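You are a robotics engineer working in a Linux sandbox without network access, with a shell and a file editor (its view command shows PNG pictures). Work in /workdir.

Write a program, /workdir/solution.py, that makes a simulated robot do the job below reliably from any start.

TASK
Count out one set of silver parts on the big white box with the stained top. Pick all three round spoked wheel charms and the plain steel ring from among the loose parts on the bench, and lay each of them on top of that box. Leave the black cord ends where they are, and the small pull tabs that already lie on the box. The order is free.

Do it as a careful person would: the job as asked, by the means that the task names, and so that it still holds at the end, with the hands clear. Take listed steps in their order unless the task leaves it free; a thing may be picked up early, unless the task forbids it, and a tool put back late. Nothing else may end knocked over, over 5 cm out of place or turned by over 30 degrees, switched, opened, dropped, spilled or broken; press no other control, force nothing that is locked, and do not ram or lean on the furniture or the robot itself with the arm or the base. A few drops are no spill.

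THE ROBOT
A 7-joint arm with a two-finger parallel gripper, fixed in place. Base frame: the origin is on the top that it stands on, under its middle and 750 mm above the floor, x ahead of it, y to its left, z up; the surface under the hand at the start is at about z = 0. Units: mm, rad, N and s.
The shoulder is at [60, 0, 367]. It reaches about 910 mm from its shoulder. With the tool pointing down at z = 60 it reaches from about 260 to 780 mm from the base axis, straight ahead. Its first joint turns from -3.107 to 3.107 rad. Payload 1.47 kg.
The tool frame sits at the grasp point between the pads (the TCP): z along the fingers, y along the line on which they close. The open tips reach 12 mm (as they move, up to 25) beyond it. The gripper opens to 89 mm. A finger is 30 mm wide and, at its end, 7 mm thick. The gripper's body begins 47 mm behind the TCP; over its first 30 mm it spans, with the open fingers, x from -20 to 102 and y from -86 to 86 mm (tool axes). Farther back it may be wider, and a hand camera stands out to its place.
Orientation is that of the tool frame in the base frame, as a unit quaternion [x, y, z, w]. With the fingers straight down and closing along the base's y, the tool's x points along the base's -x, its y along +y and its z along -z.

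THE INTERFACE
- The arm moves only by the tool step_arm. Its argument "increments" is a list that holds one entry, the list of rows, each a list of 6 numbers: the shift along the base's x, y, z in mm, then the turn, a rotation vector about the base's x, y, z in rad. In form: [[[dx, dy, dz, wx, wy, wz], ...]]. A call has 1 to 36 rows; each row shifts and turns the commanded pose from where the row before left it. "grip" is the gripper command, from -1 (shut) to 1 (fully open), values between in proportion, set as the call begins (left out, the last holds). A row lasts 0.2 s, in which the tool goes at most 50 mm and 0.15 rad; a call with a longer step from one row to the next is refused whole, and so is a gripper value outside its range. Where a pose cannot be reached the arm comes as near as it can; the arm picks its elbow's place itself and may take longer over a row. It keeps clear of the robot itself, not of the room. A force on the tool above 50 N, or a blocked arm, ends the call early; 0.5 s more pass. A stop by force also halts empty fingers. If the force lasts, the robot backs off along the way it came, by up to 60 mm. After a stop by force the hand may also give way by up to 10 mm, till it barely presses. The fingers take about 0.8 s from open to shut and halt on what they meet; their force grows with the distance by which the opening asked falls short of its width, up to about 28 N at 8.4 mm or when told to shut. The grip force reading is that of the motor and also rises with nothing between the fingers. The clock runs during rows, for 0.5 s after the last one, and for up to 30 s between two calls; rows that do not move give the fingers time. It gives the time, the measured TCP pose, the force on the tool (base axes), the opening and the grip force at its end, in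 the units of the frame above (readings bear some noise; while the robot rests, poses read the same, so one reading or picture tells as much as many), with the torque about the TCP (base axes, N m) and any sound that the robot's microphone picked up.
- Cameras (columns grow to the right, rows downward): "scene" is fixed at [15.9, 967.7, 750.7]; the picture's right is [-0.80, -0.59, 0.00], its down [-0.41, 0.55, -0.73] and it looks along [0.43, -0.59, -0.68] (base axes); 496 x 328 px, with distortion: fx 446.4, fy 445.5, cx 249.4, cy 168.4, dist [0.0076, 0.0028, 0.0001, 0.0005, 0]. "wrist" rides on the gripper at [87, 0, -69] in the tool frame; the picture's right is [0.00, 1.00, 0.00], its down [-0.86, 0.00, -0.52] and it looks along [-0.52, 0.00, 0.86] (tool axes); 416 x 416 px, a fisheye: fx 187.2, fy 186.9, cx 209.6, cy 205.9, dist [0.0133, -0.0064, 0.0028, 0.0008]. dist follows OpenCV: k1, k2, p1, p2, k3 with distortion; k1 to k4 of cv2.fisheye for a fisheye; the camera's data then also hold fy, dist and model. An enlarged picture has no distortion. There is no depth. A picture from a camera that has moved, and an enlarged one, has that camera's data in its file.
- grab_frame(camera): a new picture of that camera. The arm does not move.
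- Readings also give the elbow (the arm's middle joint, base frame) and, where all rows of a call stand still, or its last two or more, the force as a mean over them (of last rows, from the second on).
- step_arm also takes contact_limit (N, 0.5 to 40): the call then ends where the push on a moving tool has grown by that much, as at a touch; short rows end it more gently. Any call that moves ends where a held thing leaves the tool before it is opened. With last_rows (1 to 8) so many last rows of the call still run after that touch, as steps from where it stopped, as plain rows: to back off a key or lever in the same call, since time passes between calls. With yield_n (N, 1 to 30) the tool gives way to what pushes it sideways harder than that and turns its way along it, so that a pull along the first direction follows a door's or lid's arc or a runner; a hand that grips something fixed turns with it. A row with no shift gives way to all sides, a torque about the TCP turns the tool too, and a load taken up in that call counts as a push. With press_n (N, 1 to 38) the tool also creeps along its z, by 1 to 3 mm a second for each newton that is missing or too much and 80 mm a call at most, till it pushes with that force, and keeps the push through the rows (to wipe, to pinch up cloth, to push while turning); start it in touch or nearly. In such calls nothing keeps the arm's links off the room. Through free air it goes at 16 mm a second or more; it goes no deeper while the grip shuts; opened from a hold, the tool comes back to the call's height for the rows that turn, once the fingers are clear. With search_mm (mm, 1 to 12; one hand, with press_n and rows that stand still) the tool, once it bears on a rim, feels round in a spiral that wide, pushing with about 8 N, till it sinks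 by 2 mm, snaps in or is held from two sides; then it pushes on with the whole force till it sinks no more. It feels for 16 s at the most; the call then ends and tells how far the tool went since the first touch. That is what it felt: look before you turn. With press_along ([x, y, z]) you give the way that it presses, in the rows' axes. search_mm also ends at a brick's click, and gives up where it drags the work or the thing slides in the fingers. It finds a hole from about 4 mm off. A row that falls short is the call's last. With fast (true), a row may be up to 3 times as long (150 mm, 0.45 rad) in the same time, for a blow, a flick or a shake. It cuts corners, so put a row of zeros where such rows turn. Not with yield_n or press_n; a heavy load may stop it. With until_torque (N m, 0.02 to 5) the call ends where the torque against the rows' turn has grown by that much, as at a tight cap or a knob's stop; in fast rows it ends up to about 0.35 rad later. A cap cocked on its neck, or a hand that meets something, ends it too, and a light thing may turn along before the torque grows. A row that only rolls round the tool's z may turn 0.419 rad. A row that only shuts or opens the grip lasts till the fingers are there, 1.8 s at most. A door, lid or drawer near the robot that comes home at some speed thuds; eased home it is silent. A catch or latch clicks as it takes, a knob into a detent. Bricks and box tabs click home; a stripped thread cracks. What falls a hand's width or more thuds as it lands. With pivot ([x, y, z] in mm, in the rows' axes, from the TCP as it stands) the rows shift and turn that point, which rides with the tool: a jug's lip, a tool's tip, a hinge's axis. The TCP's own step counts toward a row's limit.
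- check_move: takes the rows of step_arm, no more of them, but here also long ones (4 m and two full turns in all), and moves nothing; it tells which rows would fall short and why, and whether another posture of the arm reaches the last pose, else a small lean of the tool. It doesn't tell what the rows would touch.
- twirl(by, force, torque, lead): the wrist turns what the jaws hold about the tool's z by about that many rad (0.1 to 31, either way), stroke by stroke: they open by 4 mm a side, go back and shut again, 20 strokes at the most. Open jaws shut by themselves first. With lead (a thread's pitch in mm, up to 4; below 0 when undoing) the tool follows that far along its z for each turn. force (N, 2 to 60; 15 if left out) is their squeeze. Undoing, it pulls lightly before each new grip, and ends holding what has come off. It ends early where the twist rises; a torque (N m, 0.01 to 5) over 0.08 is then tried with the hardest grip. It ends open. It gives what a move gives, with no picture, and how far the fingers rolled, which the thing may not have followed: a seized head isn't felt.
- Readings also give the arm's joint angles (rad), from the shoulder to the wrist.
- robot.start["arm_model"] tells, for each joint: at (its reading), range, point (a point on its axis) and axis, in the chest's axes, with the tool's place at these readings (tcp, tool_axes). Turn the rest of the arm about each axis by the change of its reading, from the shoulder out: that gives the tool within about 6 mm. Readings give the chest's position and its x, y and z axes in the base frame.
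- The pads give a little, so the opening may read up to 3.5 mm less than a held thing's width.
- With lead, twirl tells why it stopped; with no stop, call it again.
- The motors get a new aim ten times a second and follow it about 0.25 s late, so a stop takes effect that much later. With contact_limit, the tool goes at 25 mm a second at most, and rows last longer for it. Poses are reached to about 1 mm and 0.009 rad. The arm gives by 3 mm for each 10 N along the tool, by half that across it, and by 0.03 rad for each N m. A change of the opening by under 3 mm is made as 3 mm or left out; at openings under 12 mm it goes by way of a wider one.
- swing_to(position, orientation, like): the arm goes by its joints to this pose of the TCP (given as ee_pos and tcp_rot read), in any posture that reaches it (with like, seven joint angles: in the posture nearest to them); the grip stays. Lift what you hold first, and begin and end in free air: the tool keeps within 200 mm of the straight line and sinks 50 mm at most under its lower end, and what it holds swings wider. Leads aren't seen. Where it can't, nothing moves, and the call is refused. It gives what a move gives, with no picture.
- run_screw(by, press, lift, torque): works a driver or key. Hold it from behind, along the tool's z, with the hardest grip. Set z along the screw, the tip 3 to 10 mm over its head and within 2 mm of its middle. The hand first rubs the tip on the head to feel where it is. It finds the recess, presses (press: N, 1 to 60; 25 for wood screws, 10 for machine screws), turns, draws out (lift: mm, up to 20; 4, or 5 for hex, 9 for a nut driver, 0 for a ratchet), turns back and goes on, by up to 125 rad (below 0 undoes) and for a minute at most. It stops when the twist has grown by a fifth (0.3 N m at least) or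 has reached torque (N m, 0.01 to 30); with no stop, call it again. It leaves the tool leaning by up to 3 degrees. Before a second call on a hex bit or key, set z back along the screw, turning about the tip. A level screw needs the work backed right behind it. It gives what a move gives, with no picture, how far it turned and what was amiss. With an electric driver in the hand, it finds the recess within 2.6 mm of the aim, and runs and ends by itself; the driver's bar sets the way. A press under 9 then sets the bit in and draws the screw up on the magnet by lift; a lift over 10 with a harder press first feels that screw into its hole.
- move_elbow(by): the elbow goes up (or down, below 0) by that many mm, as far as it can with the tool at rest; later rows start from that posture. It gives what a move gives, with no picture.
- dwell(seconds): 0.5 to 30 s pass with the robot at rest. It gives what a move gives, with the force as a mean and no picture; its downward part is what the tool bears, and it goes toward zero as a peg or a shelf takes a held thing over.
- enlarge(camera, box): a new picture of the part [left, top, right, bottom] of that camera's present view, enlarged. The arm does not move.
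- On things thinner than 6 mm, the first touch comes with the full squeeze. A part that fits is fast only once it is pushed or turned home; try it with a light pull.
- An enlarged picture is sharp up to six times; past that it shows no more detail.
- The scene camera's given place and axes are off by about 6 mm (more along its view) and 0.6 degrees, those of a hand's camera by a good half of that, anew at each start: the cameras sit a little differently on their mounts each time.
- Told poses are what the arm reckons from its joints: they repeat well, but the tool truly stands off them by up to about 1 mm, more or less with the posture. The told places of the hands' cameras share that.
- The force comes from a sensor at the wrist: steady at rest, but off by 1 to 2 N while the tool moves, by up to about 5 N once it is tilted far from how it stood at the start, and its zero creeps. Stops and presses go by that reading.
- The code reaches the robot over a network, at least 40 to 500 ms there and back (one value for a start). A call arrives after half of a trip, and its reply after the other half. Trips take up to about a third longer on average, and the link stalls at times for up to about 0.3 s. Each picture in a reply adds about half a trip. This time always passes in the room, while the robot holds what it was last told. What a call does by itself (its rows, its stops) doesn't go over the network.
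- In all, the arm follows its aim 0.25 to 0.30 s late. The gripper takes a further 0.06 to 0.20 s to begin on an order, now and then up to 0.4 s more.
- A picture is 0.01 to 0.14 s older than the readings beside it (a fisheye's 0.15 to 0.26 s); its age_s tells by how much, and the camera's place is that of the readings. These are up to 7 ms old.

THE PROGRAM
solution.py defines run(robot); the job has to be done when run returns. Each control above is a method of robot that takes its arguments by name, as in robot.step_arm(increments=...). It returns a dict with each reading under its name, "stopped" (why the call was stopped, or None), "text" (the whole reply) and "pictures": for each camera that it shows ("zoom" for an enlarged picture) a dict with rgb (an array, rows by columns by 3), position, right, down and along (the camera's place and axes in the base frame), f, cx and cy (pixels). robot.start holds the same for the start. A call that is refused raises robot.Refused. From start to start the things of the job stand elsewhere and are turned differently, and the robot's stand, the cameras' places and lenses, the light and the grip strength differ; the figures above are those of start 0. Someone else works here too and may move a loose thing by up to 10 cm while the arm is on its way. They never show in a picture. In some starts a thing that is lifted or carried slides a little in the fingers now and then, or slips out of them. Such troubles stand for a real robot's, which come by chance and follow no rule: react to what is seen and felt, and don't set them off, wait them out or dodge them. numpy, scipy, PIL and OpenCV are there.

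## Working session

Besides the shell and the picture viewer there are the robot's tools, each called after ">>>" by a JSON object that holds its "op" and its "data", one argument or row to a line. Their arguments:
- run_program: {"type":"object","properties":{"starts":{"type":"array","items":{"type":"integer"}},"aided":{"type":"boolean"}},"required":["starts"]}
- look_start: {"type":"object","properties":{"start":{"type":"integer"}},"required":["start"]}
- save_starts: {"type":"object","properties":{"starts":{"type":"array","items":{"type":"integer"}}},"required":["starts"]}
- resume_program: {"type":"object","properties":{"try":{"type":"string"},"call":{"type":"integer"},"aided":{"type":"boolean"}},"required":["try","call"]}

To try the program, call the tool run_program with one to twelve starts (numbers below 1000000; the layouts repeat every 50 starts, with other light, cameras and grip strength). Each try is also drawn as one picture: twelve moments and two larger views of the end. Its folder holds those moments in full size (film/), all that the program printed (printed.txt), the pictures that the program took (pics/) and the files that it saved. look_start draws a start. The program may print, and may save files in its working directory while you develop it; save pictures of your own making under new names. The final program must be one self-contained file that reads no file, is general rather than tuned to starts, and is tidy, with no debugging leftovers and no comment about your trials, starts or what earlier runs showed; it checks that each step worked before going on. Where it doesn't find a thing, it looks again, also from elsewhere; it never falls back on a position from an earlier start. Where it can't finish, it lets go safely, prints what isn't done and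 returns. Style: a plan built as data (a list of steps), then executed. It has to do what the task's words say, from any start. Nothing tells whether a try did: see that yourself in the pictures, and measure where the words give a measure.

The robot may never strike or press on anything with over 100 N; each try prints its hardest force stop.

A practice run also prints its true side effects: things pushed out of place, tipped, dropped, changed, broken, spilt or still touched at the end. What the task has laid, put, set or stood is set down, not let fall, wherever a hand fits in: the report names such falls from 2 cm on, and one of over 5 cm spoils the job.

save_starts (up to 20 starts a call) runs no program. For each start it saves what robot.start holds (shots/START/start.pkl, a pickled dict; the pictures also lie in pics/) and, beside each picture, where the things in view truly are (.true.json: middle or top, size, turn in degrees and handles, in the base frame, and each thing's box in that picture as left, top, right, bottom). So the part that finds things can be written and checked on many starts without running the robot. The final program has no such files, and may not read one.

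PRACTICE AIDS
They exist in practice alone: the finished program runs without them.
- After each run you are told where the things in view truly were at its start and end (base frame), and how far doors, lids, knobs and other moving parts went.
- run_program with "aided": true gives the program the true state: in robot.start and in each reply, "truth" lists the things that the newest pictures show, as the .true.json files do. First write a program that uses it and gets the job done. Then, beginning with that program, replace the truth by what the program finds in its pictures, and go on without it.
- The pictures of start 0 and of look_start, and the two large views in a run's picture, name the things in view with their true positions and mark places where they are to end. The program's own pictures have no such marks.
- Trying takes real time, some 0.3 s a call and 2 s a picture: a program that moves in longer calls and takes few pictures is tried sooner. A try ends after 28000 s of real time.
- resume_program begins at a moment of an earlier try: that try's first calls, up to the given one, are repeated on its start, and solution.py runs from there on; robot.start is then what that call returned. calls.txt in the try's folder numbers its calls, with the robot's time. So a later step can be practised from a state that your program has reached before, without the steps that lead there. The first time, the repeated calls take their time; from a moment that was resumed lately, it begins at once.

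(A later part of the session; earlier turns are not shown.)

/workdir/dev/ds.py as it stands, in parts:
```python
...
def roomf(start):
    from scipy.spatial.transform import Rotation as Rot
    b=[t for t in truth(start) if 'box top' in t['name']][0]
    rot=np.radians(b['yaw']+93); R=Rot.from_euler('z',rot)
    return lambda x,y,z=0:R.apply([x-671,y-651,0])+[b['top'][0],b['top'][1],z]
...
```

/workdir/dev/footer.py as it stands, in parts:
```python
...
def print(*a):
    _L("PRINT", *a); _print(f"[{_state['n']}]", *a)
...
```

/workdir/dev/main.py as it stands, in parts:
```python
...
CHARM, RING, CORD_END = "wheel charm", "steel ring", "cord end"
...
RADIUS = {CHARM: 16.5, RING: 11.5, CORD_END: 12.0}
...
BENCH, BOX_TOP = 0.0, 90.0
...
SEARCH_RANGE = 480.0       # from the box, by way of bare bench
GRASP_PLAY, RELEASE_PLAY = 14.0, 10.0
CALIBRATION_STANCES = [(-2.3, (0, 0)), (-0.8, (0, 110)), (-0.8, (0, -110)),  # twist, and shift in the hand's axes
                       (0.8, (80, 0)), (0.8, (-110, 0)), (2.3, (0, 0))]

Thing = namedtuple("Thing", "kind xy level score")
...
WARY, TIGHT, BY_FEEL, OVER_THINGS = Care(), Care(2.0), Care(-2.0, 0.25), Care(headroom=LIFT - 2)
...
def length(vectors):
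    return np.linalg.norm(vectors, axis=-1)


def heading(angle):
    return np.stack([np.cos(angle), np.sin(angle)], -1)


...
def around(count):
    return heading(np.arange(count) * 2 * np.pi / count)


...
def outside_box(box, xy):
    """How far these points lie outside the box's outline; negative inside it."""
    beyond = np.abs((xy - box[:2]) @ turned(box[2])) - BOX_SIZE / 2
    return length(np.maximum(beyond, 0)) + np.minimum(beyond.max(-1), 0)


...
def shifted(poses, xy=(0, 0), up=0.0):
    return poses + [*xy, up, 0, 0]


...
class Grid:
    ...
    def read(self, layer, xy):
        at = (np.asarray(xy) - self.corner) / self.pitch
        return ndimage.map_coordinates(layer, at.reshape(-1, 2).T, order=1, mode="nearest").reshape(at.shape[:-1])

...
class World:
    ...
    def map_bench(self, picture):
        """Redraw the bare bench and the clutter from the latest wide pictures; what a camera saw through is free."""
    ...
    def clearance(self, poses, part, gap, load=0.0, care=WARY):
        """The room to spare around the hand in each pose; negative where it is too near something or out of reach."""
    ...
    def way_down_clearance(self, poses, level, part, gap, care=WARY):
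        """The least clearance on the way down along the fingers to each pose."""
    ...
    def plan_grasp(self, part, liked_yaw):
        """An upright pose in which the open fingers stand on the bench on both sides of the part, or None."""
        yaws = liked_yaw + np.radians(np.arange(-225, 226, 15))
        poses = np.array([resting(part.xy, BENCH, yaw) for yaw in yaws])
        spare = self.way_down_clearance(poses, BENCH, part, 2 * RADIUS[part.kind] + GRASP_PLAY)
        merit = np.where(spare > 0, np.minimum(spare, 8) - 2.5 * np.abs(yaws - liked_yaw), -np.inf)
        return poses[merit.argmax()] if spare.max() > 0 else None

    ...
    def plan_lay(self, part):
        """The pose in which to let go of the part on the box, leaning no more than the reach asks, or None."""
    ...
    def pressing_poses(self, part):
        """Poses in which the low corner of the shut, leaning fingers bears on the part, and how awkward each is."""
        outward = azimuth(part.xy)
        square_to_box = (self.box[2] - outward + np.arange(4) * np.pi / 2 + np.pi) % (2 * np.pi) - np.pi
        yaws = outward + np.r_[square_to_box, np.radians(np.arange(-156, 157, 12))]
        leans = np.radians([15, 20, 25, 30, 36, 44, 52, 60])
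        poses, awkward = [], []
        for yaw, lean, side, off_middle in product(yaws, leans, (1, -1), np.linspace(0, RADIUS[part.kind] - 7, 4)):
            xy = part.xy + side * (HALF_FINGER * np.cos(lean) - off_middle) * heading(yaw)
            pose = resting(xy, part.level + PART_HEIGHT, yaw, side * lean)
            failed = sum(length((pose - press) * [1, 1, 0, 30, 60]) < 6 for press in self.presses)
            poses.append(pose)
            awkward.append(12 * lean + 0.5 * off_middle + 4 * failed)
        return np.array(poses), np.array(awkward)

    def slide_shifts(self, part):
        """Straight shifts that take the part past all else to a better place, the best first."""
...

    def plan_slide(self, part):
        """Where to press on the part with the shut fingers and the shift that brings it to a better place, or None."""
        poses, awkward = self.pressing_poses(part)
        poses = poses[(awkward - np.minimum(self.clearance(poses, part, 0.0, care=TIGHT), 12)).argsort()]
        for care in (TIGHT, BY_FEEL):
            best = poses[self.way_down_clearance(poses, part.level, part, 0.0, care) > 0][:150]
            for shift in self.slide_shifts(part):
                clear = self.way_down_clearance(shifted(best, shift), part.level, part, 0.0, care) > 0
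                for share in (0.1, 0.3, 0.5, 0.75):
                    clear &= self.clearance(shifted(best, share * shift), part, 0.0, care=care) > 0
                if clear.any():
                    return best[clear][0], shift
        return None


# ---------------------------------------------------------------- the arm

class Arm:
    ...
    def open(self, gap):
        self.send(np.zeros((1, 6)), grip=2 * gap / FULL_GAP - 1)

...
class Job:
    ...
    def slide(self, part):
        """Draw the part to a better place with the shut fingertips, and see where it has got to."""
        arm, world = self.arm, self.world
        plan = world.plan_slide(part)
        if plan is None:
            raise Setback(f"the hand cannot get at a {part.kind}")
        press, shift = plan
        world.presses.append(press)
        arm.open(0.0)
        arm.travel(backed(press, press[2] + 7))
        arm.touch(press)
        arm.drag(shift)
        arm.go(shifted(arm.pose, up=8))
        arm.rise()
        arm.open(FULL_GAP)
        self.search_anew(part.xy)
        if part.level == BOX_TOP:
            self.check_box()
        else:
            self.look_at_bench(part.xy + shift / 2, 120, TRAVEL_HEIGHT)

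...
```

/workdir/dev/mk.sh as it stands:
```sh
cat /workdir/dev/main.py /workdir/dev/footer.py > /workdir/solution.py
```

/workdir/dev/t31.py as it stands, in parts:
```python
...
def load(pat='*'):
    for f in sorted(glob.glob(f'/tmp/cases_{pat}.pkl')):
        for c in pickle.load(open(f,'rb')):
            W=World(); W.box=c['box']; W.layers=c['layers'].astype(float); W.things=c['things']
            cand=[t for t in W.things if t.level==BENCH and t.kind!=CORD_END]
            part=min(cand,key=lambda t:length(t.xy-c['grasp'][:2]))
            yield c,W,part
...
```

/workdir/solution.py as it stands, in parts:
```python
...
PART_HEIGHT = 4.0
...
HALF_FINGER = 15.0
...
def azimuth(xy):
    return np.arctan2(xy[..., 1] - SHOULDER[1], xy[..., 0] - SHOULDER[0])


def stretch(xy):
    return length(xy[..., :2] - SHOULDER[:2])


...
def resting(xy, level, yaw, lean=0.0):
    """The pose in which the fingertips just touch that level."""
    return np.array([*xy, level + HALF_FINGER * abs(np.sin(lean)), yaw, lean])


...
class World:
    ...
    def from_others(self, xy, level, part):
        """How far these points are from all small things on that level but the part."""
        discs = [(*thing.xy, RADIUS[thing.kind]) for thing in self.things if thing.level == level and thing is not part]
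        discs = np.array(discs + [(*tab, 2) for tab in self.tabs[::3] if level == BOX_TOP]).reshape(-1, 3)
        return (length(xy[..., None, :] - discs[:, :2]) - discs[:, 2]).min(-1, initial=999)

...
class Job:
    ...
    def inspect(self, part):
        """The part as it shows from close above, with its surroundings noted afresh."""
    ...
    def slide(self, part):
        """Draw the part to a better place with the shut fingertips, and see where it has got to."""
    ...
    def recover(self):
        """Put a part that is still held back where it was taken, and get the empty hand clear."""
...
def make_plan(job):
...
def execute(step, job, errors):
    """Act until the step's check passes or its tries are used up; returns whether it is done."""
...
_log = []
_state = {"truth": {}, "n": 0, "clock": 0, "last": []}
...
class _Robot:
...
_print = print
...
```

```bash
cd /workdir/dev; sed -n 135,180p ../runs/028_start23/calls.txt | tr '\n' ';'; ls ../runs/028_start23 ../runs/028_start23/film; cat > t35.py <<'EOF'
from main import *; from ds import *
import os
np.set_printoptions(precision=2,suppress=True,linewidth=170)
run='../runs/028_start23'
l=[l for l in open('../runs/029_start23/log.txt') if 'mount' in l][0]
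me=np.array([float(x) for x in re.findall(r'-?\d+\.\d*',l.split('mount')[1])[:6]]); me[3:]=np.radians(me[3:])
def world(upto):
    W=World(); W.mount_error=me; W.box=np.array([933.3,-13.2,0.737])
    ps=[pic(f) for f in sorted(glob.glob(run+'/pics/*wrist.png')) if int(os.path.basename(f)[:3])<=upto]
    W.bench_pictures=ps[:-1]; W.map_bench(ps[-1]); return W
if __name__=='__main__':
    W=world(180)
    ring=Thing(RING,np.array([723.,51]),BENCH,1)
    W.things=[ring,Thing(CORD_END,np.array([642.,106]),BENCH,1),Thing(CORD_END,np.array([474.,92]),BENCH,1),Thing(CHARM,np.array([735.,203]),BENCH,1)]
    lay=W.plan_lay(ring); print(lay,W.plan_grasp(ring,lay[3]))
    p,sh=W.plan_slide(ring); print(p,sh,ring.xy+sh)
    print([W.clearance(shifted(p,a*sh)[None],ring,0.0,care=TIGHT)[0].round(1) for a in np.linspace(0,1,21)])
    ims=[cv2.resize(cv2.imread(f'{run}/pics/{n}_zoom.png'),(500,500)) for n in (180,193)]
    cv2.imwrite('m1.png',np.hstack(ims))
EOF
python3 t35.py
```

```text
135 268.1 s step_arm;136 269.3 s dwell;137 269.5 s grab_frame;138 270.4 s enlarge;139 271.1 s enlarge;140 271.3 s enlarge;141 277.9 s step_arm;142 279.1 s dwell;143 279.2 s grab_frame;144 282.3 s enlarge;145 285.0 s step_arm;146 286.2 s dwell;147 286.4 s grab_frame;148 289.5 s enlarge;149 294.4 s step_arm;150 299.1 s step_arm;151 307.1 s step_arm;152 308.8 s step_arm;153 311.8 s step_arm;154 313.6 s step_arm;155 315.1 s step_arm;156 316.8 s step_arm;157 320.8 s step_arm;158 322.0 s dwell;159 322.2 s grab_frame;160 325.4 s enlarge;161 327.9 s step_arm;162 329.1 s dwell;163 329.2 s grab_frame;164 332.2 s enlarge;165 335.3 s step_arm;166 337.7 s step_arm;167 344.6 s step_arm;168 345.8 s dwell;169 346.0 s enlarge;170 347.5 s step_arm;171 349.5 s step_arm;172 350.9 s step_arm;173 353.3 s step_arm;174 354.8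 s step_arm;175 356.0 s dwell;176 357.7 s step_arm;177 359.4 s step_arm;178 361.8 s step_arm;179 363.0 s dwell;180 363.1 s grab_frame;../runs/028_start23:
calls.txt
film
film.png
pics
printed.txt
solution.py

../runs/028_start23/film:
00_0s.png
01_23s.png
02_46s.png
03_88s.png
04_118s.png
05_147s.png
06_189s.png
07_242s.png
08_307s.png
09_429s.png
10_536s.png
11_650s.png
[798.42 -20.83  91.57   0.5    0.1 ] None
[722.61  36.91   9.13   1.54  -0.35] [-10.35  38.64] [712.65  89.64]
[np.float64(12.6), np.float64(14.3), np.float64(16.1), np.float64(17.9), np.float64(19.7), np.float64(21.4), np.float64(23.2), np.float64(25.0), np.float64(26.8), np.float64(28.6), np.float64(30.3), np.float64(32.1), np.float64(33.9), np.float64(35.7), np.float64(37.4), np.float64(39.2), np.float64(41.0), np.float64(42.8), np.float64(44.6), np.float64(46.3), np.float64(48.1)]
```

View /workdir/dev/m1.png

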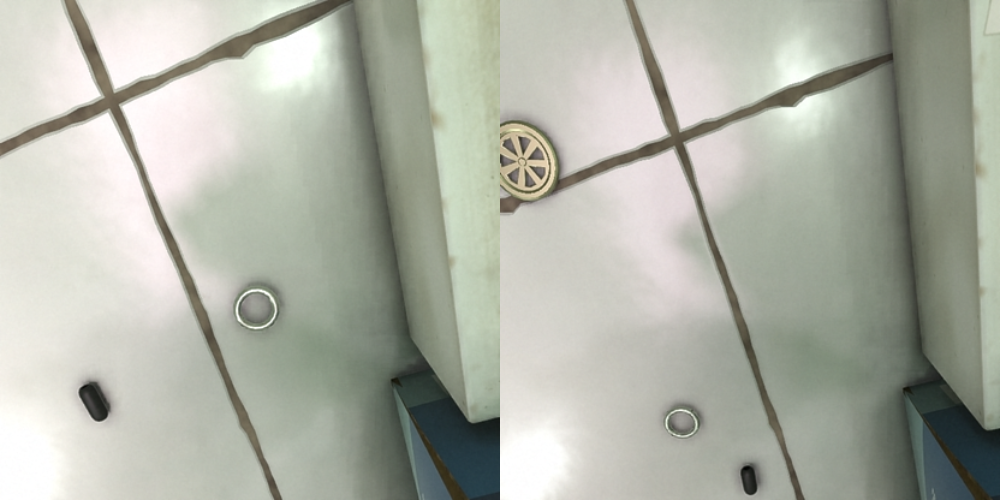

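```bash
cd /workdir; cat dev/main.py > solution.py; cat >> solution.py <<'EOF'

def run(robot):
    np.set_printoptions(precision=2, suppress=True)
    a = Arm(robot); print(a.pose, a.reading["force"], a.reading["stopped"], a.reading["text"][:300])
    r = robot.enlarge(camera="wrist", box=[110, 140, 310, 340])
    print([(t["name"], t["centre"]) for t in r["truth"] if t["name"] in ("steel ring", "cord end") and t["centre"][1] > -60])
EOF
```

```text
(no output)
```

>>> {"op": "resume_program", "data": {
  "try": "028_start23",
  "call": 152,
  "aided": true
}}

```text
start 23: the program ran to its end; ended at 309 s after 1 calls; force stops 0; side effects: steel ring was dropped, not set down; steel ring was let fall 8 cm into its place; picture: runs/030_start23/film.png
truly, at the start (base frame, mm): wheel charm middle [430.0, 7.0, 2.0], turned -110.0 degrees; white counting box top top [935.0, -14.0, 90.0], turned -138.0 degrees; wheel charm middle [736.0, 203.0, 2.0], turned 164.0 degrees; wheel charm middle [388.0, -33.0, 2.0], turned 31.0 degrees; steel ring middle [600.0, 119.0, 2.0], turned -18.0 degrees
truly, at the end (base frame, mm): white counting box top top [935.0, -14.0, 90.0], turned -138.0 degrees; wheel charm middle [736.0, 203.0, 2.0], turned 164.0 degrees; steel ring middle [725.0, 50.0, 2.0], turned -71.0 degrees; cord end middle [643.0, 106.0, 5.0], turned -135.0 degrees; zip pull tab middle [701.0, -120.0, 9.0], turned 145.0 degrees; zip pull tab middle [829.0, -77.0, 91.0], turned -65.0 degrees; zip pull tab middle [700.0, -132.0, 16.0], turned 125.0 degrees; zip pull tab middle [663.0, -123.0, 11.0], turned 153.0 degrees; teardrop zip puller middle [675.0, -146.0, 14.0], turned 167.0 degrees; zip pull tab middle [664.0, -147.0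, 16.0], turned -70.0 degrees; zip pull tab middle [731.0, -164.0, 13.0], turned 129.0 degrees; white counting box middle [935.0, -14.0, 45.0], turned -138.0 degrees; zip pull tab middle [711.0, -171.0, 14.0], turned -93.0 degrees; long zip puller middle [638.0, -155.0, 17.0], turned -43.0 degrees; zip pull tab middle [889.0, -101.0, 91.0], turned 16.0 degrees; long zip puller middle [686.0, -173.0, 14.0], turned -107.0 degrees
[733.9   39.85   6.26   2.31  -0.35] [-0.3, -0.6, -0.7] stopped in row 5: the force on the tool changed by as much as was asked; the commanded pose now lies on the row's line, as far along as the tool got clock: 308.8
ee_pos: [728.4, 46.0, 28.8]
tcp_rot: [0.398, 0.901, -0.072, 0.159]
force: [-0.3, -0.6, -0.7]
torque: [0.04, -0.08, 0.04]
finger_gap: 0.0
gripper_force: 21.9
joint angles: [0.051, 1.028, 0.091, 1.428, -0.689, 0.581, -1.656]
elbow: [337.1, 18.9, 472.9]
joints allow a turn about the tool's
[('steel ring', [725.0, 50.0, 2.0])]
```

>>> {"op": "resume_program", "data": {
  "try": "028_start23",
  "call": 153,
  "aided": true
}}

```text
start 23: the program ran to its end; ended at 312 s after 1 calls; force stops 0; side effects: steel ring is still touched; picture: runs/031_start23/film.png
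truly, at the start (base frame, mm): wheel charm middle [430.0, 7.0, 2.0], turned -110.0 degrees; white counting box top top [935.0, -14.0, 90.0], turned -138.0 degrees; wheel charm middle [736.0, 203.0, 2.0], turned 164.0 degrees; wheel charm middle [388.0, -33.0, 2.0], turned 31.0 degrees; steel ring middle [600.0, 119.0, 2.0], turned -18.0 degrees
truly, at the end (base frame, mm): white counting box top top [935.0, -14.0, 90.0], turned -138.0 degrees; wheel charm middle [736.0, 203.0, 2.0], turned 164.0 degrees; wheel charm middle [388.0, -33.0, 2.0], turned 31.0 degrees; steel ring middle [716.0, 88.0, 2.0], turned -72.0 degrees; cord end middle [643.0, 106.0, 5.0], turned -135.0 degrees; zip pull tab middle [701.0, -120.0, 9.0], turned 145.0 degrees; zip pull tab middle [829.0, -77.0, 91.0], turned -65.0 degrees; zip pull tab middle [663.0, -123.0, 11.0], turned 153.0 degrees; zip pull tab middle [700.0, -132.0, 16.0], turned 125.0 degrees; teardrop zip puller middle [675.0, -146.0, 14.0], turned 167.0 degrees; white counting box middle [935.0, -14.0, 45.0], turned -138.0 degrees; zip pull tab middle [664.0, -147.0, 16.0], turned -70.0 degrees; zip pull tab middle [731.0, -164.0, 13.0], turned 129.0 degrees; long zip puller middle [638.0, -155.0, 17.0], turned -43.0 degrees; zip pull tab middle [711.0, -171.0, 14.0], turned -93.0 degrees; zip pull tab middle [889.0, -101.0, 91.0], turned 16.0 degrees
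[723.4   79.25   5.26   2.31  -0.35] [-0.1, -2.0, 3.2] None clock: 311.8
ee_pos: [717.9, 85.4, 27.8]
tcp_rot: [0.398, 0.901, -0.072, 0.159]
force: [-0.1, -2.0, 3.2]
torque: [0.03, -0.04, 0.04]
finger_gap: 0.0
gripper_force: 21.0
joint angles: [0.117, 1.021, 0.091, 1.44, -0.695, 0.6, -1.59]
elbow: [335.1, 36.9, 475.9]
joints allow a turn about the tool's z of
[('steel ring', [716.0, 88.0, 2.0]), ('cord end', [643.0, 106.0, 5.0])]
```

>>> {"op": "resume_program", "data": {
  "try": "028_start23",
  "call": 155,
  "aided": true
}}

```text
start 23: the program ran to its end; ended at 315 s after 1 calls; force stops 0; side effects: stray cord end was pushed out of place; steel ring was dropped, not set down; steel ring was let fall 17 cm into its place; picture: runs/032_start23/film.png
truly, at the start (base frame, mm): wheel charm middle [430.0, 7.0, 2.0], turned -110.0 degrees; white counting box top top [935.0, -14.0, 90.0], turned -138.0 degrees; wheel charm middle [736.0, 203.0, 2.0], turned 164.0 degrees; wheel charm middle [388.0, -33.0, 2.0], turned 31.0 degrees; steel ring middle [600.0, 119.0, 2.0], turned -18.0 degrees
truly, at the end (base frame, mm): wheel charm middle [430.0, 7.0, 2.0], turned -110.0 degrees; white counting box top top [935.0, -14.0, 90.0], turned -138.0 degrees; wheel charm middle [736.0, 203.0, 2.0], turned 164.0 degrees; wheel charm middle [388.0, -33.0, 2.0], turned 31.0 degrees; steel ring middle [633.0, 100.0, 13.0], turned 23.0 degrees; cord end middle [621.0, 81.0, 5.0], turned -140.0 degrees; zip pull tab middle [829.0, -77.0, 91.0], turned -65.0 degrees; cord end middle [474.0, 92.0, 5.0], turned -95.0 degrees; zip pull tab middle [701.0, -120.0, 9.0], turned 145.0 degrees; zip pull tab middle [663.0, -123.0, 11.0], turned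 153.0 degrees; zip pull tab middle [700.0, -132.0, 16.0], turned 125.0 degrees; zip pull tab middle [889.0, -101.0, 91.0], turned 16.0 degrees; teardrop zip puller middle [675.0, -146.0, 14.0], turned 167.0 degrees; zip pull tab middle [664.0, -147.0, 16.0], turned -70.0 degrees; white counting box middle [935.0, -14.0, 45.0], turned -138.0 degrees; zip pull tab middle [910.0, -85.0, 91.0], turned 150.0 degrees
[681.25 123.98 179.11   2.31  -0.34] [0.0, -0.7, -0.1] None clock: 315.1
ee_pos: [675.7, 129.9, 201.7]
tcp_rot: [0.399, 0.901, -0.067, 0.158]
force: [0.0, -0.7, -0.1]
torque: [0.1, 0.0, 0.03]
finger_gap: 0.0
gripper_force: 21.9
joint angles: [0.119, 0.583, 0.209, 1.669, -0.59, 0.827, -1.634]
elbow: [262.1, 34.9, 582.9]
joints allow a turn about the tool's z 
[('steel ring', [668.0, 132.0, 48.0]), ('cord end', [643.0, 106.0, 5.0])]
```

```bash
cd /workdir/dev; python3 - <<'EOF'
s=open('main.py').read()
def rep(a,b):
    global s
    assert s.count(a)==1,(s.count(a),a)
    s=s.replace(a,b)
rep("GRASP_PLAY, RELEASE_PLAY = 14.0, 10.0\n","GRASP_PLAY, RELEASE_PLAY = 14.0, 10.0\nPRESS_GAP = {CHARM: 0.0, RING: 10.0}  # for sliding a part; shut fingertips would wedge in the ring's hole\n")
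rep('''        """Poses in which the low corner of the shut, leaning fingers bears on the part, and how awkward each is."""''',
    '''        """Poses in which the low edge of the leaning fingertips bears on the part, and how awkward each is."""''')
a=s.index('    def plan_slide(self, part):'); b=s.index('# ---------------------------------------------------------------- the arm')
s=s[:a]+'''    def plan_slide(self, part):
        """Where to press on the part with the fingertips and the shift that brings it to a better place, or None."""
        gap, (poses, awkward) = PRESS_GAP[part.kind], self.pressing_poses(part)
        poses = poses[(awkward - np.minimum(self.clearance(poses, part, gap, care=TIGHT), 12)).argsort()]
        for care in (TIGHT, BY_FEEL):
            best = poses[self.way_down_clearance(poses, part.level, part, gap, care) > 0][:150]
            for shift in self.slide_shifts(part):
                clear = self.way_down_clearance(shifted(best, shift), part.level, part, gap, care) > 0
                for share in np.linspace(0, 1, int(length(shift) / 12) + 2)[1:-1]:
                    clear[clear] = self.clearance(shifted(best[clear], share * shift), part, gap, care=care) > 0
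                if clear.any():
                    return best[clear][0], shift
        return None


'''+s[b:]
rep('''        """Draw the part to a better place with the shut fingertips, and see where it has got to."""''','''        """Draw the part to a better place with the fingertips, and see where it has got to."""''')
rep('''        world.presses.append(press)
        arm.open(0.0)
''','''        world.presses.append(press)
        arm.open(PRESS_GAP[part.kind])
''')
open('main.py','w').write(s)
EOF
cat > t36.py <<'EOF'
from t31 import *
import main
from t35 import world
Ws=[]
for pat,s in (('024_start54',4),('024_start58',8)):
    c,W,part=list(load(pat))[-1]; Ws.append((W,roomf(s),pat))
r0=roomf(8); Ws.append((world(180),lambda x,y:r0(x,y)+[212,-354,0],'23'))
for W,room,name in Ws:
    print(name); box0=W.box.copy()
    base=[Thing(CORD_END,room(*p)[:2],BENCH,1) for p in ((270,400),(380,530))]
    for kind,p,lv in ((RING,(535,568),0),(RING,(537,610),0),(RING,(540,660),0),(RING,(530,660),0),(RING,(542,710),0),(RING,(533,535),0),(RING,(525,515),0),(RING,(510,390),0),(RING,(505,480),0),(RING,(480,740),0),(RING,(558,660),90),(RING,(562,560),90),(RING,(600,520),90)):
        part=Thing(kind,room(*p)[:2],float(lv),1); W.things=base+[part]
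        W.box=box0.copy(); ov=RADIUS[kind]-outside_box(W.box,part.xy)
        if ov>0 and not lv: W.box[:2]+=min(ov,5)*around(72)[outside_box(W.box,part.xy+around(72)).argmin()]
        out=[]
        for gap in (0.0,10.0):
            main.PRESS_GAP[RING]=gap; t0=time.time(); r=W.plan_slide(part)
            out.append('None' if r is None else f"{np.degrees(r[0][3:]).round()} inset {15*np.cos(r[0][4])-np.sign(r[0][4])*(r[0][:2]-part.xy)@heading(r[0][3]):.1f} cl {W.clearance(r[0][None],part,gap,care=TIGHT)[0]:.1f} {r[1].round()}")
        print(kind[:2],p,lv,' | '.join(out),round(time.time()-t0,1))
EOF
python3 t36.py
```

```text
024_start54
st (535, 568) 0 [-10.  60.] inset 4.5 cl -1.8 [-97. -26.] | [-10.  60.] inset 4.5 cl -2.4 [-97. -26.] 0.6
st (537, 610) 0 [ 4. 60.] inset 4.5 cl -1.8 [-104.  -60.] | [ 4. 60.] inset 4.5 cl -2.4 [-104.  -60.] 0.5
st (540, 660) 0 [18. 60.] inset 4.5 cl -2.8 [-121.  -70.] | None 0.6
st (530, 660) 0 [19. 60.] inset 4.5 cl 6.3 [-99. -99.] | [19. 60.] inset 4.5 cl 4.5 [-99. -99.] 0.3
st (542, 710) 0 None | None 0.7
st (533, 535) 0 [13. 60.] inset 4.5 cl -2.5 [-121.  -70.] | [13. 60.] inset 4.5 cl -3.8 [-121.  -70.] 0.5
st (525, 515) 0 [12. 60.] inset 4.5 cl 1.7 [-121.  -70.] | [12. 60.] inset 4.5 cl 1.7 [-121.  -70.] 0.3
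st (510, 390) 0 [ 5. 60.] inset 1.5 cl -8.1 [-116.   31.] | [ 5. 60.] inset 1.5 cl -9.4 [-116.   31.] 0.6
st (505, 480) 0 [23. 60.] inset 4.5 cl 6.7 [-97. -26.] | [-1. 60.] inset 1.5 cl 3.8 [-97. -26.] 0.3
st (480, 740) 0 None | None 0.7
st (558, 660) 90 [65. 44.] inset -0.0 cl 27.1 [40.  0.] | [65. 44.] inset -0.0 cl 27.1 [40.  0.] 0.4
st (562, 560) 90 [60. 15.] inset 0.0 cl 13.5 [20.  0.] | [60. 15.] inset 0.0 cl 13.5 [20.  0.] 0.4
st (600, 520) 90 [87. 15.] inset -0.0 cl 4.0 [-10.  17.] | [87. 15.] inset -0.0 cl 4.0 [-10.  17.] 0.3
024_start58
st (535, 568) 0 [-35.  60.] inset 4.5 cl -2.3 [-21.  77.] | [-35.  60.] inset 4.5 cl -3.4 [-21.  77.] 0.6
st (537, 610) 0 [-35.  60.] inset 4.5 cl -2.3 [-69.  40.] | [-35.  60.] inset 4.5 cl -3.5 [-69.  40.] 0.5
st (540, 660) 0 [-23.  60.] inset 4.5 cl -3.0 [-97.  26.] | None 0.7
st (530, 660) 0 [-22.  60.] inset 4.5 cl 5.5 [-97.  26.] | [-22.  60.] inset 4.5 cl 3.3 [-97.  26.] 0.3
st (542, 710) 0 None | None 0.8
st (533, 535) 0 [-24.  60.] inset 4.5 cl -17.3 [-155.   41.] | [-36.  60.] inset 4.5 cl -3.4 [21. 77.] 0.8
st (525, 515) 0 [-35.  60.] inset 4.5 cl 3.1 [-135.   36.] | [-35.  60.] inset 4.5 cl 1.5 [-135.   36.] 0.5
st (510, 390) 0 [-60.  60.] inset 4.5 cl -8.0 [-60. 104.] | [-60.  60.] inset 4.5 cl -8.4 [-60. 104.] 0.6
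st (505, 480) 0 [-48.  60.] inset 4.5 cl 2.0 [-104.   60.] | [-48.  60.] inset 4.5 cl 2.0 [-104.   60.] 0.3
st (480, 740) 0 [18. 30.] inset -0.0 cl 13.4 [-121.  -70.] | [18. 30.] inset -0.0 cl 10.9 [-121.  -70.] 0.5
st (558, 660) 90 [180. -15.] inset -0.0 cl 76.7 [40.  0.] | [180. -15.] inset -0.0 cl 76.7 [40.  0.] 0.7
st (562, 560) 90 [ 10. -15.] inset 0.0 cl 13.3 [  5. -19.] | [70. 15.] inset -0.0 cl 14.9 [  5. -19.] 0.7
st (600, 520) 90 [42. 15.] inset 0.0 cl 2.2 [19.  5.] | [42. 15.] inset 0.0 cl 1.5 [19.  5.] 0.6
23
st (535, 568) 0 [-48.  60.] inset 4.5 cl -1.0 [-50.  87.] | [-48.  60.] inset 4.5 cl -1.0 [-50.  87.] 0.7
st (537, 610) 0 [-48.  60.] inset 3.0 cl -2.5 [-87.  50.] | [-48.  60.] inset 3.0 cl -2.5 [-87.  50.] 0.6
st (540, 660) 0 [-42.  60.] inset 4.5 cl -1.7 [-120.    0.] | [-42.  60.] inset 4.5 cl -2.2 [-120.    0.] 0.7
st (530, 660) 0 [-41.  52.] inset 4.5 cl 2.9 [-120.    0.] | [-41.  52.] inset 4.5 cl 2.3 [-120.    0.] 0.3
st (542, 710) 0 [-16.  60.] inset 4.5 cl -3.1 [-116.   31.] | None 0.8
st (533, 535) 0 [-60.  60.] inset 4.5 cl -2.2 [-26.  97.] | [-60.  60.] inset 4.5 cl -3.3 [-26.  97.] 0.7
st (525, 515) 0 [-73.  60.] inset 4.5 cl 3.0 [-26.  97.] | [-73.  60.] inset 4.5 cl 0.9 [-57.  57.] 0.4
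st (510, 390) 0 None | None 0.8
st (505, 480) 0 [132. -36.] inset 4.5 cl 4.0 [-40.  69.] | [130. -36.] inset 4.5 cl 4.4 [-40.  69.] 0.4
st (480, 740) 0 [ 1. 36.] inset 3.0 cl 27.5 [-160.    0.] | [ 1. 36.] inset 3.0 cl 25.4 [-160.    0.] 0.4
st (558, 660) 90 [ 5. 36.] inset 1.5 cl 37.6 [40.  0.] | [ 5. 36.] inset 1.5 cl 37.6 [40.  0.] 0.5
st (562, 560) 90 [24. 15.] inset 0.0 cl 16.4 [  5. -19.] | [24. 15.] inset 0.0 cl 16.4 [  5. -19.] 0.4
st (600, 520) 90 [42. 15.] inset 0.0 cl 3.5 [19.  5.] | [42. 15.] inset 0.0 cl 3.4 [19.  5.] 0.3
```

```bash
cd /workdir/dev; sed -i 's/PRESS_GAP = {CHARM: 0.0, RING: 10.0}/PRESS_GAP = {CHARM: 0.0, RING: 6.0}/' main.py; sed -i 's/for gap in (0.0,10.0)/for gap in (0.0,6.0)/' t36.py; python3 t36.py | grep None; cd ..; grep -h -A4 "SLIDE" runs/0[12]*/log.txt | grep "SLIDE\|contact_limit': 3\|press_along" | cut -c1-150 | tail -75
```

```text
st (542, 710) 0 None | None 0.7
st (480, 740) 0 None | None 0.7
st (540, 660) 0 [-23.  60.] inset 4.5 cl -3.0 [-97.  26.] | None 0.6
st (542, 710) 0 None | None 0.7
st (542, 710) 0 [-16.  60.] inset 4.5 cl -3.1 [-116.   31.] | None 0.8
st (510, 390) 0 None | None 0.8
[59 t=112.3] send 5 {'contact_limit': 3} -> [450.55 375.95   5.74   2.47  -0.35] gap 0.0 F [0.4, -0.1, 1.3] stopped in row 5: the force on the tool ch
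[60 t=114.3] send 6 {'press_n': 3, 'press_along': [0, 0, -1]} -> [431.42 381.58   5.25   2.47  -0.35] gap 0.0 F [2.3, -0.3, 3.9] 
[164 t=894.5] SLIDE (array([529.4 , 356.62,  97.88,   0.74,   0.26]), array([17.32, 10.  ]))
[170 t=916.0] SLIDE (array([527.97, 357.46,  99.13,   0.86,   0.35]), array([17.32, 10.  ]))
[176 t=929.9] SLIDE (array([529.4 , 356.62,  97.88,   0.74,   0.26]), array([17.32, 10.  ]))
[180 t=941.1] send 5 {'contact_limit': 3} -> [530.14 357.32  95.81   0.74   0.26] gap 0.0 F [0.6, -0.6, 0.8] stopped in row 5: the force on the tool c
[181 t=943.6] send 7 {'press_n': 3, 'press_along': [0, 0, -1]} -> [547.64 366.52  89.91   0.74   0.26] gap 0.0 F [0.4, -0.5, 0.8] 
[190 t=953.6] SLIDE (array([525.  , 361.98,  97.88,   0.75,   0.26]), array([19.32,  5.18]))
[194 t=972.3] send 6 {'contact_limit': 3} -> [526.56 363.58  90.85   0.75   0.27] gap 0.0 F [0.7, -0.6, 0.7] 
[197 t=977.8] SLIDE (array([521.23, 364.9 ,  97.88,   1.08,   0.26]), array([19.32,  5.18]))
[201 t=989.0] send 5 {'contact_limit': 3} -> [521.91 365.95  91.1    1.08   0.26] gap 0.0 F [0.9, -0.3, 0.8] 
[264 t=1130.2] SLIDE (array([530.99, 350.3 ,  97.88,   0.74,   0.26]), array([34.64, 20.  ]))
[270 t=1151.7] SLIDE (array([530.99, 350.3 ,  97.88,   0.74,   0.26]), array([34.64, 20.  ]))
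[105 t=174.1] SLIDE (array([466.94, 320.17,   9.13,   3.09,  -0.35]), array([-38.64, -10.35]))
[109 t=192.9] send 5 {'contact_limit': 3} -> [467.92 321.38   9.15   3.09  -0.35] gap 0.0 F [0.2, -0.3, 0.5] stopped in row 5: the force on the tool c
[110 t=195.7] send 11 {'press_n': 3, 'press_along': [0, 0, -1]} -> [429.27 309.86   8.87   3.1   -0.35] gap 0.0 F [1.0, 0.6, 2.6] 
[53 t=83.9] SLIDE (array([568.53, 552.18,   7.88,   0.42,   0.26]), array([-40.  , -69.28]))
[57 t=101.1] send 5 {'contact_limit': 3} -> [567.9  552.2    5.8    0.42   0.26] gap 0.0 F [-0.2, 0.0, 0.0] stopped in row 5: the force on the tool ch
[58 t=105.5] send 19 {'press_n': 3, 'press_along': [0, 0, -1]} -> [527.78 483.16   4.92   0.42   0.26] gap 0.0 F [0.3, 0.9, 2.7] 
[113 t=191.0] SLIDE (array([584.42, 351.52,  97.88,   3.09,   0.26]), array([ -5.18, -19.32]))
[117 t=210.4] send 5 {'contact_limit': 3} -> [584.27 352.29  97.62   3.09   0.26] gap 0.0 F [0.1, -0.2, 1.0] stopped in row 5: the force on the tool c
[118 t=212.4] send 7 {'press_n': 3, 'press_along': [0, 0, -1]} -> [579.82 333.56  97.31   3.08   0.26] gap 0.0 F [0.7, 1.2, 3.6] 
[77 t=146.2] SLIDE (array([557.18, 556.89,  97.88,   1.25,   0.26]), array([40.,  0.]))
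[81 t=163.3] send 6 {'contact_limit': 3} -> [557.8  557.8   95.41   1.25   0.26] gap 0.0 F [-0.4, 0.1, 0.5] stopped in row 6: the force on the tool ch
[82 t=166.4] send 11 {'press_n': 3, 'press_along': [0, 0, -1]} -> [597.1  557.3   97.31   1.25   0.26] gap 0.0 F [-1.3, 0.7, 3.3] 
[95 t=184.7] SLIDE (array([460.51, 398.33,   9.13,   2.9 ,  -0.35]), array([-38.64,  10.35]))
[99 t=206.1] send 5 {'contact_limit': 3} -> [459.54 398.59   8.74   2.9   -0.35] gap 0.0 F [-0.4, 0.7, 0.3] stopped in row 4: the force on the tool ch
[100 t=209.0] send 10 {'press_n': 3, 'press_along': [0, 0, -1]} -> [421.59 408.89   8.96   2.9   -0.35] gap 0.0 F [0.9, 0.3, 2.6] 
[261 t=489.2] SLIDE (array([519.73, 628.36,  11.5 ,   3.25,  -0.52]), array([-135.23,  -36.23]))
[266 t=509.5] send 7 {'contact_limit': 3} -> [520.12 627.59  11.06   3.25  -0.52] gap 0.0 F [0.4, -0.1, 0.3] stopped in row 5: the force on the tool c
[267 t=516.3] send 31 {'press_n': 3, 'press_along': [0, 0, -1]} -> [384.04 593.75   7.68   3.25  -0.53] gap 0.0 F [3.2, 0.0, 4.5] 
[278 t=530.6] SLIDE (array([440.7 , 623.64,   7.88,   1.52,   0.26]), array([-20.  , -34.64]))
[282 t=549.2] send 5 {'contact_limit': 3} -> [440.6  623.88   7.51   1.52   0.26] gap 0.0 F [-0.2, 0.2, 0.7] stopped in row 4: the force on the tool c
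[283 t=552.1] send 11 {'press_n': 3, 'press_along': [0, 0, -1]} -> [421.33 589.65   7.43   1.52   0.26] gap 0.0 F [0.0, 1.4, 2.9] 
[361 t=694.4] SLIDE None
[367 t=704.3] SLIDE None
[373 t=714.3] SLIDE None
[379 t=723.9] SLIDE None
[385 t=733.7] SLIDE None
[59 t=99.5] SLIDE (array([323.38, 232.46,   9.13,   2.44,  -0.35]), array([-28.28,  28.28]))
[63 t=119.3] send 5 {'contact_limit': 3} -> [323.94 230.36   7.     2.43  -0.34] gap 0.0 F [-0.1, 0.5, 1.4] stopped in row 5: the force on the tool ch
[64 t=122.2] send 11 {'press_n': 3, 'press_along': [0, 0, -1]} -> [295.54 258.76   5.6    2.43  -0.34] gap 0.0 F [-1.5, -0.6, 4.9] 
[43 t=66.3] SLIDE (array([568.74, 542.63,   7.88,   3.55,  -0.26]), array([-42.43, -42.43]))
[47 t=87.1] send 6 {'contact_limit': 3} -> [569.3  542.32   6.72   3.54  -0.26] gap 0.0 F [0.6, -0.4, 1.1] stopped in row 6: the force on the tool cha
[48 t=90.7] send 15 {'press_n': 3, 'press_along': [0, 0, -1]} -> [525.36 498.46   5.51   3.54  -0.26] gap 0.0 F [0.6, 0.1, 1.7] 
[134 t=233.5] SLIDE (array([234.72, 288.47,   7.88,   1.03,  -0.26]), array([ 0., 40.]))
[138 t=250.8] send 5 {'contact_limit': 3} -> [234.88 287.78   7.91   1.03  -0.26] gap 0.0 F [0.2, 0.2, 0.8] stopped in row 5: the force on the tool ch
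[139 t=253.6] send 11 {'press_n': 3, 'press_along': [0, 0, -1]} -> [235.18 327.38   7.81   1.03  -0.26] gap 0.0 F [0.6, -1.3, 3.1] 
[130 t=213.9] SLIDE (array([304.68, 226.12,   7.88,   2.3 ,  -0.26]), array([-10.35,  38.64]))
[134 t=233.2] send 6 {'contact_limit': 3} -> [305.02 225.96   7.58   2.31  -0.26] gap 0.0 F [-0.5, -0.9, 2.0] stopped in row 5: the force on the tool 
[135 t=236.0] send 11 {'press_n': 3, 'press_along': [0, 0, -1]} -> [293.42 264.86   7.28   2.31  -0.26] gap 0.0 F [-0.6, -0.8, 0.4] 
[80 t=142.2] SLIDE (array([462.15, 400.54,   9.13,   2.9 ,  -0.35]), array([-40.,   0.]))
[84 t=161.9] send 6 {'contact_limit': 3} -> [462.33 400.33   8.89   2.9   -0.34] gap 0.0 F [0.7, -0.4, 0.6] stopped in row 5: the force on the tool ch
[85 t=164.8] send 11 {'press_n': 3, 'press_along': [0, 0, -1]} -> [422.88 400.58   8.8    2.9   -0.34] gap 0.0 F [1.4, -0.4, 2.7] 
[126 t=249.3] SLIDE (array([389.46, 259.91,   7.88,   1.1 ,  -0.26]), array([ 0., 40.]))
[130 t=268.1] send 6 {'contact_limit': 3} -> [390.04 261.06   8.     1.1   -0.26] gap 0.0 F [-0.2, 0.0, 0.6] stopped in row 5: the force on the tool c
[131 t=271.1] send 11 {'press_n': 3, 'press_along': [0, 0, -1]} -> [389.46 300.22   7.88   1.1   -0.26] gap 0.0 F [0.0, -1.2, 3.5] 
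[150 t=324.7] SLIDE (array([298.76, 223.72,  10.34,   1.84,  -0.44]), array([-15.53,  57.96]))
[154 t=347.9] send 6 {'contact_limit': 3} -> [298.7  223.73   9.68   1.83  -0.43] gap 0.0 F [0.0, 0.2, 0.8] stopped in row 5: the force on the tool ch
[155 t=351.9] send 15 {'press_n': 3, 'press_along': [0, 0, -1]} -> [283.44 282.7    7.19   1.83  -0.43] gap 0.0 F [0.0, 0.4, 0.6] 
[240 t=483.0] SLIDE (array([502.87, 602.02,   7.88,   3.25,  -0.26]), array([-69.28, -40.  ]))
[244 t=503.6] send 6 {'contact_limit': 3} -> [502.26 602.02   7.91   3.25  -0.26] gap 0.0 F [-0.8, -0.6, 1.1] stopped in row 5: the force on the tool 
[245 t=508.2] send 19 {'press_n': 3, 'press_along': [0, 0, -1]} -> [432.46 560.32   7.31   3.25  -0.26] gap 0.0 F [-0.9, -0.3, 0.9] 
[80 t=156.0] SLIDE (array([460.76, 401.04,   9.13,   3.09,  -0.35]), array([-40.,   0.]))
[84 t=178.2] send 5 {'contact_limit': 3} -> [459.92 400.89   8.72   3.09  -0.35] gap 0.0 F [-0.3, 0.4, 0.4] stopped in row 4: the force on the tool ch
[85 t=181.3] send 11 {'press_n': 3, 'press_along': [0, 0, -1]} -> [420.42 400.99   8.56   3.09  -0.35] gap 0.0 F [1.0, 0.7, 3.1] 
[71 t=141.2] SLIDE (array([462.38, 381.66,   9.13,   3.09,  -0.35]), array([-42.43,  42.43]))
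[75 t=162.8] send 5 {'contact_limit': 3} -> [463.57 383.62   6.04   3.09  -0.35] gap 0.0 F [0.2, 0.1, 0.5] stopped in row 5: the force on the tool cha
[76 t=166.7] send 15 {'press_n': 3, 'press_along': [0, 0, -1]} -> [420.17 426.02   5.84   3.09  -0.35] gap 0.0 F [0.4, 0.1, 0.7] 
[183 t=388.7] SLIDE (array([428.56, 234.85,   7.88,   1.52,  -0.26]), array([-30.  ,  51.96]))
[187 t=407.9] send 6 {'contact_limit': 3} -> [428.91 235.61   8.01   1.52  -0.26] gap 0.0 F [-0.6, -0.1, 1.1] stopped in row 5: the force on the tool 
[188 t=411.7] send 14 {'press_n': 3, 'press_along': [0, 0, -1]} -> [397.58 287.55   7.88   1.52  -0.26] gap 0.0 F [0.3, -0.9, 2.9] 
[96 t=192.3] SLIDE (array([446.39, 620.29,   7.88,   1.52,   0.26]), array([-20.  , -34.64]))
[100 t=213.6] send 6 {'contact_limit': 3} -> [445.18 622.16   3.53   1.52   0.26] gap 0.0 F [0.8, -0.3, -0.1] stopped in row 6: the force on the tool 
[101 t=216.8] send 11 {'press_n': 3, 'press_along': [0, 0, -1]} -> [424.85 588.09   3.44   1.52   0.27] gap 0.0 F [1.4, 1.5, 2.8] 
```

```bash
cd /workdir; sh dev/mk.sh; cat >> solution.py <<'EOF'

def run(robot):
    robot = _Robot(robot)
    job = Job(robot); W = job.world
    for step in make_plan(job)[:3]:
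        execute(step, job, (Setback, robot.Refused))
    rng = np.random.default_rng(1)
    def true_ring():
        return [np.array(t["centre"]) for t in _state["last"] if t["name"] == RING]
    for lean, inset in [(15, 0), (20, 0), (20, 1.5), (25, 3), (15, 4.5), (36, 0), (44, 1.5), (60, 4.5), (60, 1.5), (20, 0), (30, 4.5), (52, 3)]:
        part = job.inspect([t for t in W.things if t.kind == RING][0])
        lean = np.radians(lean); plan = None
        for _ in range(400):
            yaw = azimuth(part.xy) + rng.uniform(-2.4, 2.4); side = rng.choice([1, -1])
            xy = part.xy + side * (HALF_FINGER * np.cos(lean) - inset) * heading(yaw)
            p = resting(xy, PART_HEIGHT, yaw, side * lean); sh = 40 * heading(rng.uniform(0, 7))
            g = part.xy + sh
            if W.room(g) > 110 and outside_box(W.box, g) > 80 and 380 < stretch(g) < 680 and W.from_others(g, BENCH, part) > 35 and all(W.way_down_clearance(shifted(p, a * sh)[None], BENCH, part, 6.0)[0] > 0 for a in (0, .5, 1)):
                plan = p, sh; break
        if plan is None: _print("no plan", lean); continue
        W.plan_slide = lambda part: plan
        before = true_ring(); n0 = len(_log)
        try: job.slide(part)
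        except Setback as e: _print(e); job.recover()
        zs = [l.split("->")[1].split()[3 if l.split("->")[1].split()[0] == "[" else 2] for l in _log[n0:] if "'contact_limit': 3" in l or "press_along" in l]
        after = true_ring()
        _print(f"lean {np.degrees(p[4]):.0f} inset {inset} dir {np.degrees(np.arctan2(sh[1], sh[0]) - p[3]) % 360:.0f} z {p[2]:.1f} {zs} miss", (after[0] - before[0])[:2] - sh if after and before else None)
    open("log.txt", "w").write("\n".join(_log) + "\n")
EOF
```

```text
(no output)
```

>>> {"op": "run_program", "data": {
  "starts": [7],
  "aided": true
}}

```text
start 7: the program ran to its end; ended at 270 s after 154 calls; force stops 0; side effects: none; picture: runs/033_start7/film.png
truly, at the start (base frame, mm): wheel charm middle [397.0, 272.0, 2.0], turned 107.0 degrees; white counting box top top [671.0, 651.0, 90.0], turned -93.0 degrees; wheel charm middle [304.0, 545.0, 2.0], turned 26.0 degrees; wheel charm middle [407.0, 356.0, 2.0], turned 51.0 degrees; steel ring middle [441.0, 577.0, 2.0], turned 16.0 degrees; small glue bottle middle [590.0, 113.0, 9.0], turned -109.0 degrees; blue tissue pack middle [714.0, 120.0, 23.0]; zip pull tab middle [585.0, 266.0, 14.0], turned 9.0 degrees; zip pull tab middle [609.0, 276.0, 16.0], turned -115.0 degrees; teardrop zip puller middle [611.0, 314.0, 12.0], turned 80.0 degrees; long zip puller middle [560.0, 341.0, 17.0], turned 2.0 degrees; zip pull tab middle [593.0, 331.0, 16.0], turned 10.0 degrees; zip pull tab middle [684.0, 273.0, 14.0], turned -130.0 degrees; zip pull tab middle [630.0, 312.0, 10.0], turned -1.0 degrees; zip pull tab middle [628.0, 334.0, 15.0], turned -33.0 degrees; long zip puller middle [604.0, 348.0, 18.0], turned 25.0 degrees
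truly, at the end (base frame, mm): wheel charm middle [397.0, 272.0, 2.0], turned 107.0 degrees; white counting box top top [671.0, 651.0, 90.0], turned -93.0 degrees; wheel charm middle [304.0, 545.0, 2.0], turned 26.0 degrees; wheel charm middle [407.0, 356.0, 2.0], turned 51.0 degrees; steel ring middle [398.0, 579.0, 2.0], turned 13.0 degrees; cord end middle [380.0, 530.0, 5.0], turned -90.0 degrees; zip pull tab middle [641.0, 532.0, 91.0], turned -20.0 degrees; zip pull tab middle [580.0, 411.0, 9.0], turned -170.0 degrees; zip pull tab middle [556.0, 382.0, 11.0], turned -162.0 degrees; zip pull tab middle [588.0, 401.0, 16.0], turned 170.0 degrees; zip pull tab middle [700.0, 557.0, 91.0], turned 61.0 degrees; white counting box middle [671.0, 651.0, 45.0], turned -93.0 degrees; zip pull tab middle [704.0, 583.0, 91.0], turned -165.0 degrees; teardrop zip puller middle [581.0, 374.0, 14.0], turned -148.0 degrees; zip pull tab middle [574.0, 365.0, 16.0], turned -25.0 degrees; long zip puller middle [560.0, 341.0, 17.0], turned 2.0 degrees
lean 15 inset 0 dir 129 z 7.9 ['8.4', '5.33'] miss [ 6.47 -5.95]
lean -20 inset 0 dir 27 z 9.1 ['8.85', '7.35'] miss [5.48 5.44]
lean 20 inset 1.5 dir 213 z 9.1 ['9.88', '6.17'] miss [-8.29 -1.17]
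lean 25 inset 3 dir 127 z 10.3 ['10.98', '7.08'] miss [-1.49 -9.36]
lean 15 inset 4.5 dir 350 z 7.9 ['8.43', '7.13'] miss [-16.93   8.38]
no plan 0.6283185307179586
no plan 0.767944870877505
no plan 1.0471975511965976
no plan 1.0471975511965976
no plan 0.3490658503988659
no plan 0.5235987755982988
no plan 0.9075712110370514
```

```bash
cd /workdir; cat > dev/h_slide.py <<'EOF'

def run(robot):
    robot = _Robot(robot)
    job = Job(robot); W = job.world
    for step in make_plan(job)[:3]:
        execute(step, job, (Setback, robot.Refused))
    rng = np.random.default_rng(1)
    def true_ring():
        return [np.array(t["centre"]) for t in _state["last"] if t["name"] == RING]
    PRESS_GAP[RING] = 12.0
    for lean, inset in [(15, 0), (20, 0), (20, 1.5), (25, 3), (15, 4.5), (36, 0), (44, 1.5), (60, 4.5), (60, 1.5), (20, 0), (30, 4.5), (52, 3), (20, 0), (15, 0)]:
        part = job.inspect([t for t in W.things if t.kind == RING][0])
        lean = np.radians(lean); plan = None; best = -999
        for _ in range(300):
            yaw = azimuth(part.xy) + rng.uniform(-2.4, 2.4); side = rng.choice([1, -1]); finger = rng.choice([1, -1])
            xy = part.xy + side * (HALF_FINGER * np.cos(lean) - inset) * heading(yaw) + finger * 9.5 * heading(yaw + np.pi / 2)
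            p = resting(xy, PART_HEIGHT, yaw, side * lean); sh = 40 * heading(rng.uniform(0, 7))
            g = part.xy + sh
            sc = min(W.room(g) - 110, outside_box(W.box, g) - 80, stretch(g) - 380, 680 - stretch(g), W.from_others(g, BENCH, part) - 45, 0)
            if sc > best and all(W.way_down_clearance(shifted(p, a * sh)[None], BENCH, part, 12.0)[0] > 0 for a in (0, .5, 1)):
                plan = p, sh; best = sc
        if plan is None: _print("no plan", lean); continue
        p, sh = plan
        W.plan_slide = lambda part: plan
        before = true_ring(); n0 = len(_log)
        try: job.slide(part)
        except Setback as e: _print(e); job.recover()
        zs = [l.split("->")[1].split()[3 if l.split("->")[1].split()[0] == "[" else 2] for l in _log[n0:] if "'contact_limit': 3" in l or "press_along" in l]
        after = true_ring()
        _print(f"lean {np.degrees(p[4]):.0f} inset {inset} dir {(np.degrees(np.arctan2(sh[1], sh[0]) - p[3]) + (180 if p[4] < 0 else 0)) % 360:.0f} z {p[2]:.1f} {zs} miss", (after[0] - before[0])[:2] - sh if after and before else None)
    open("log.txt", "w").write("\n".join(_log) + "\n")
EOF
sh dev/mk.sh; cat dev/h_slide.py >> solution.py
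```

```text
(no output)
```

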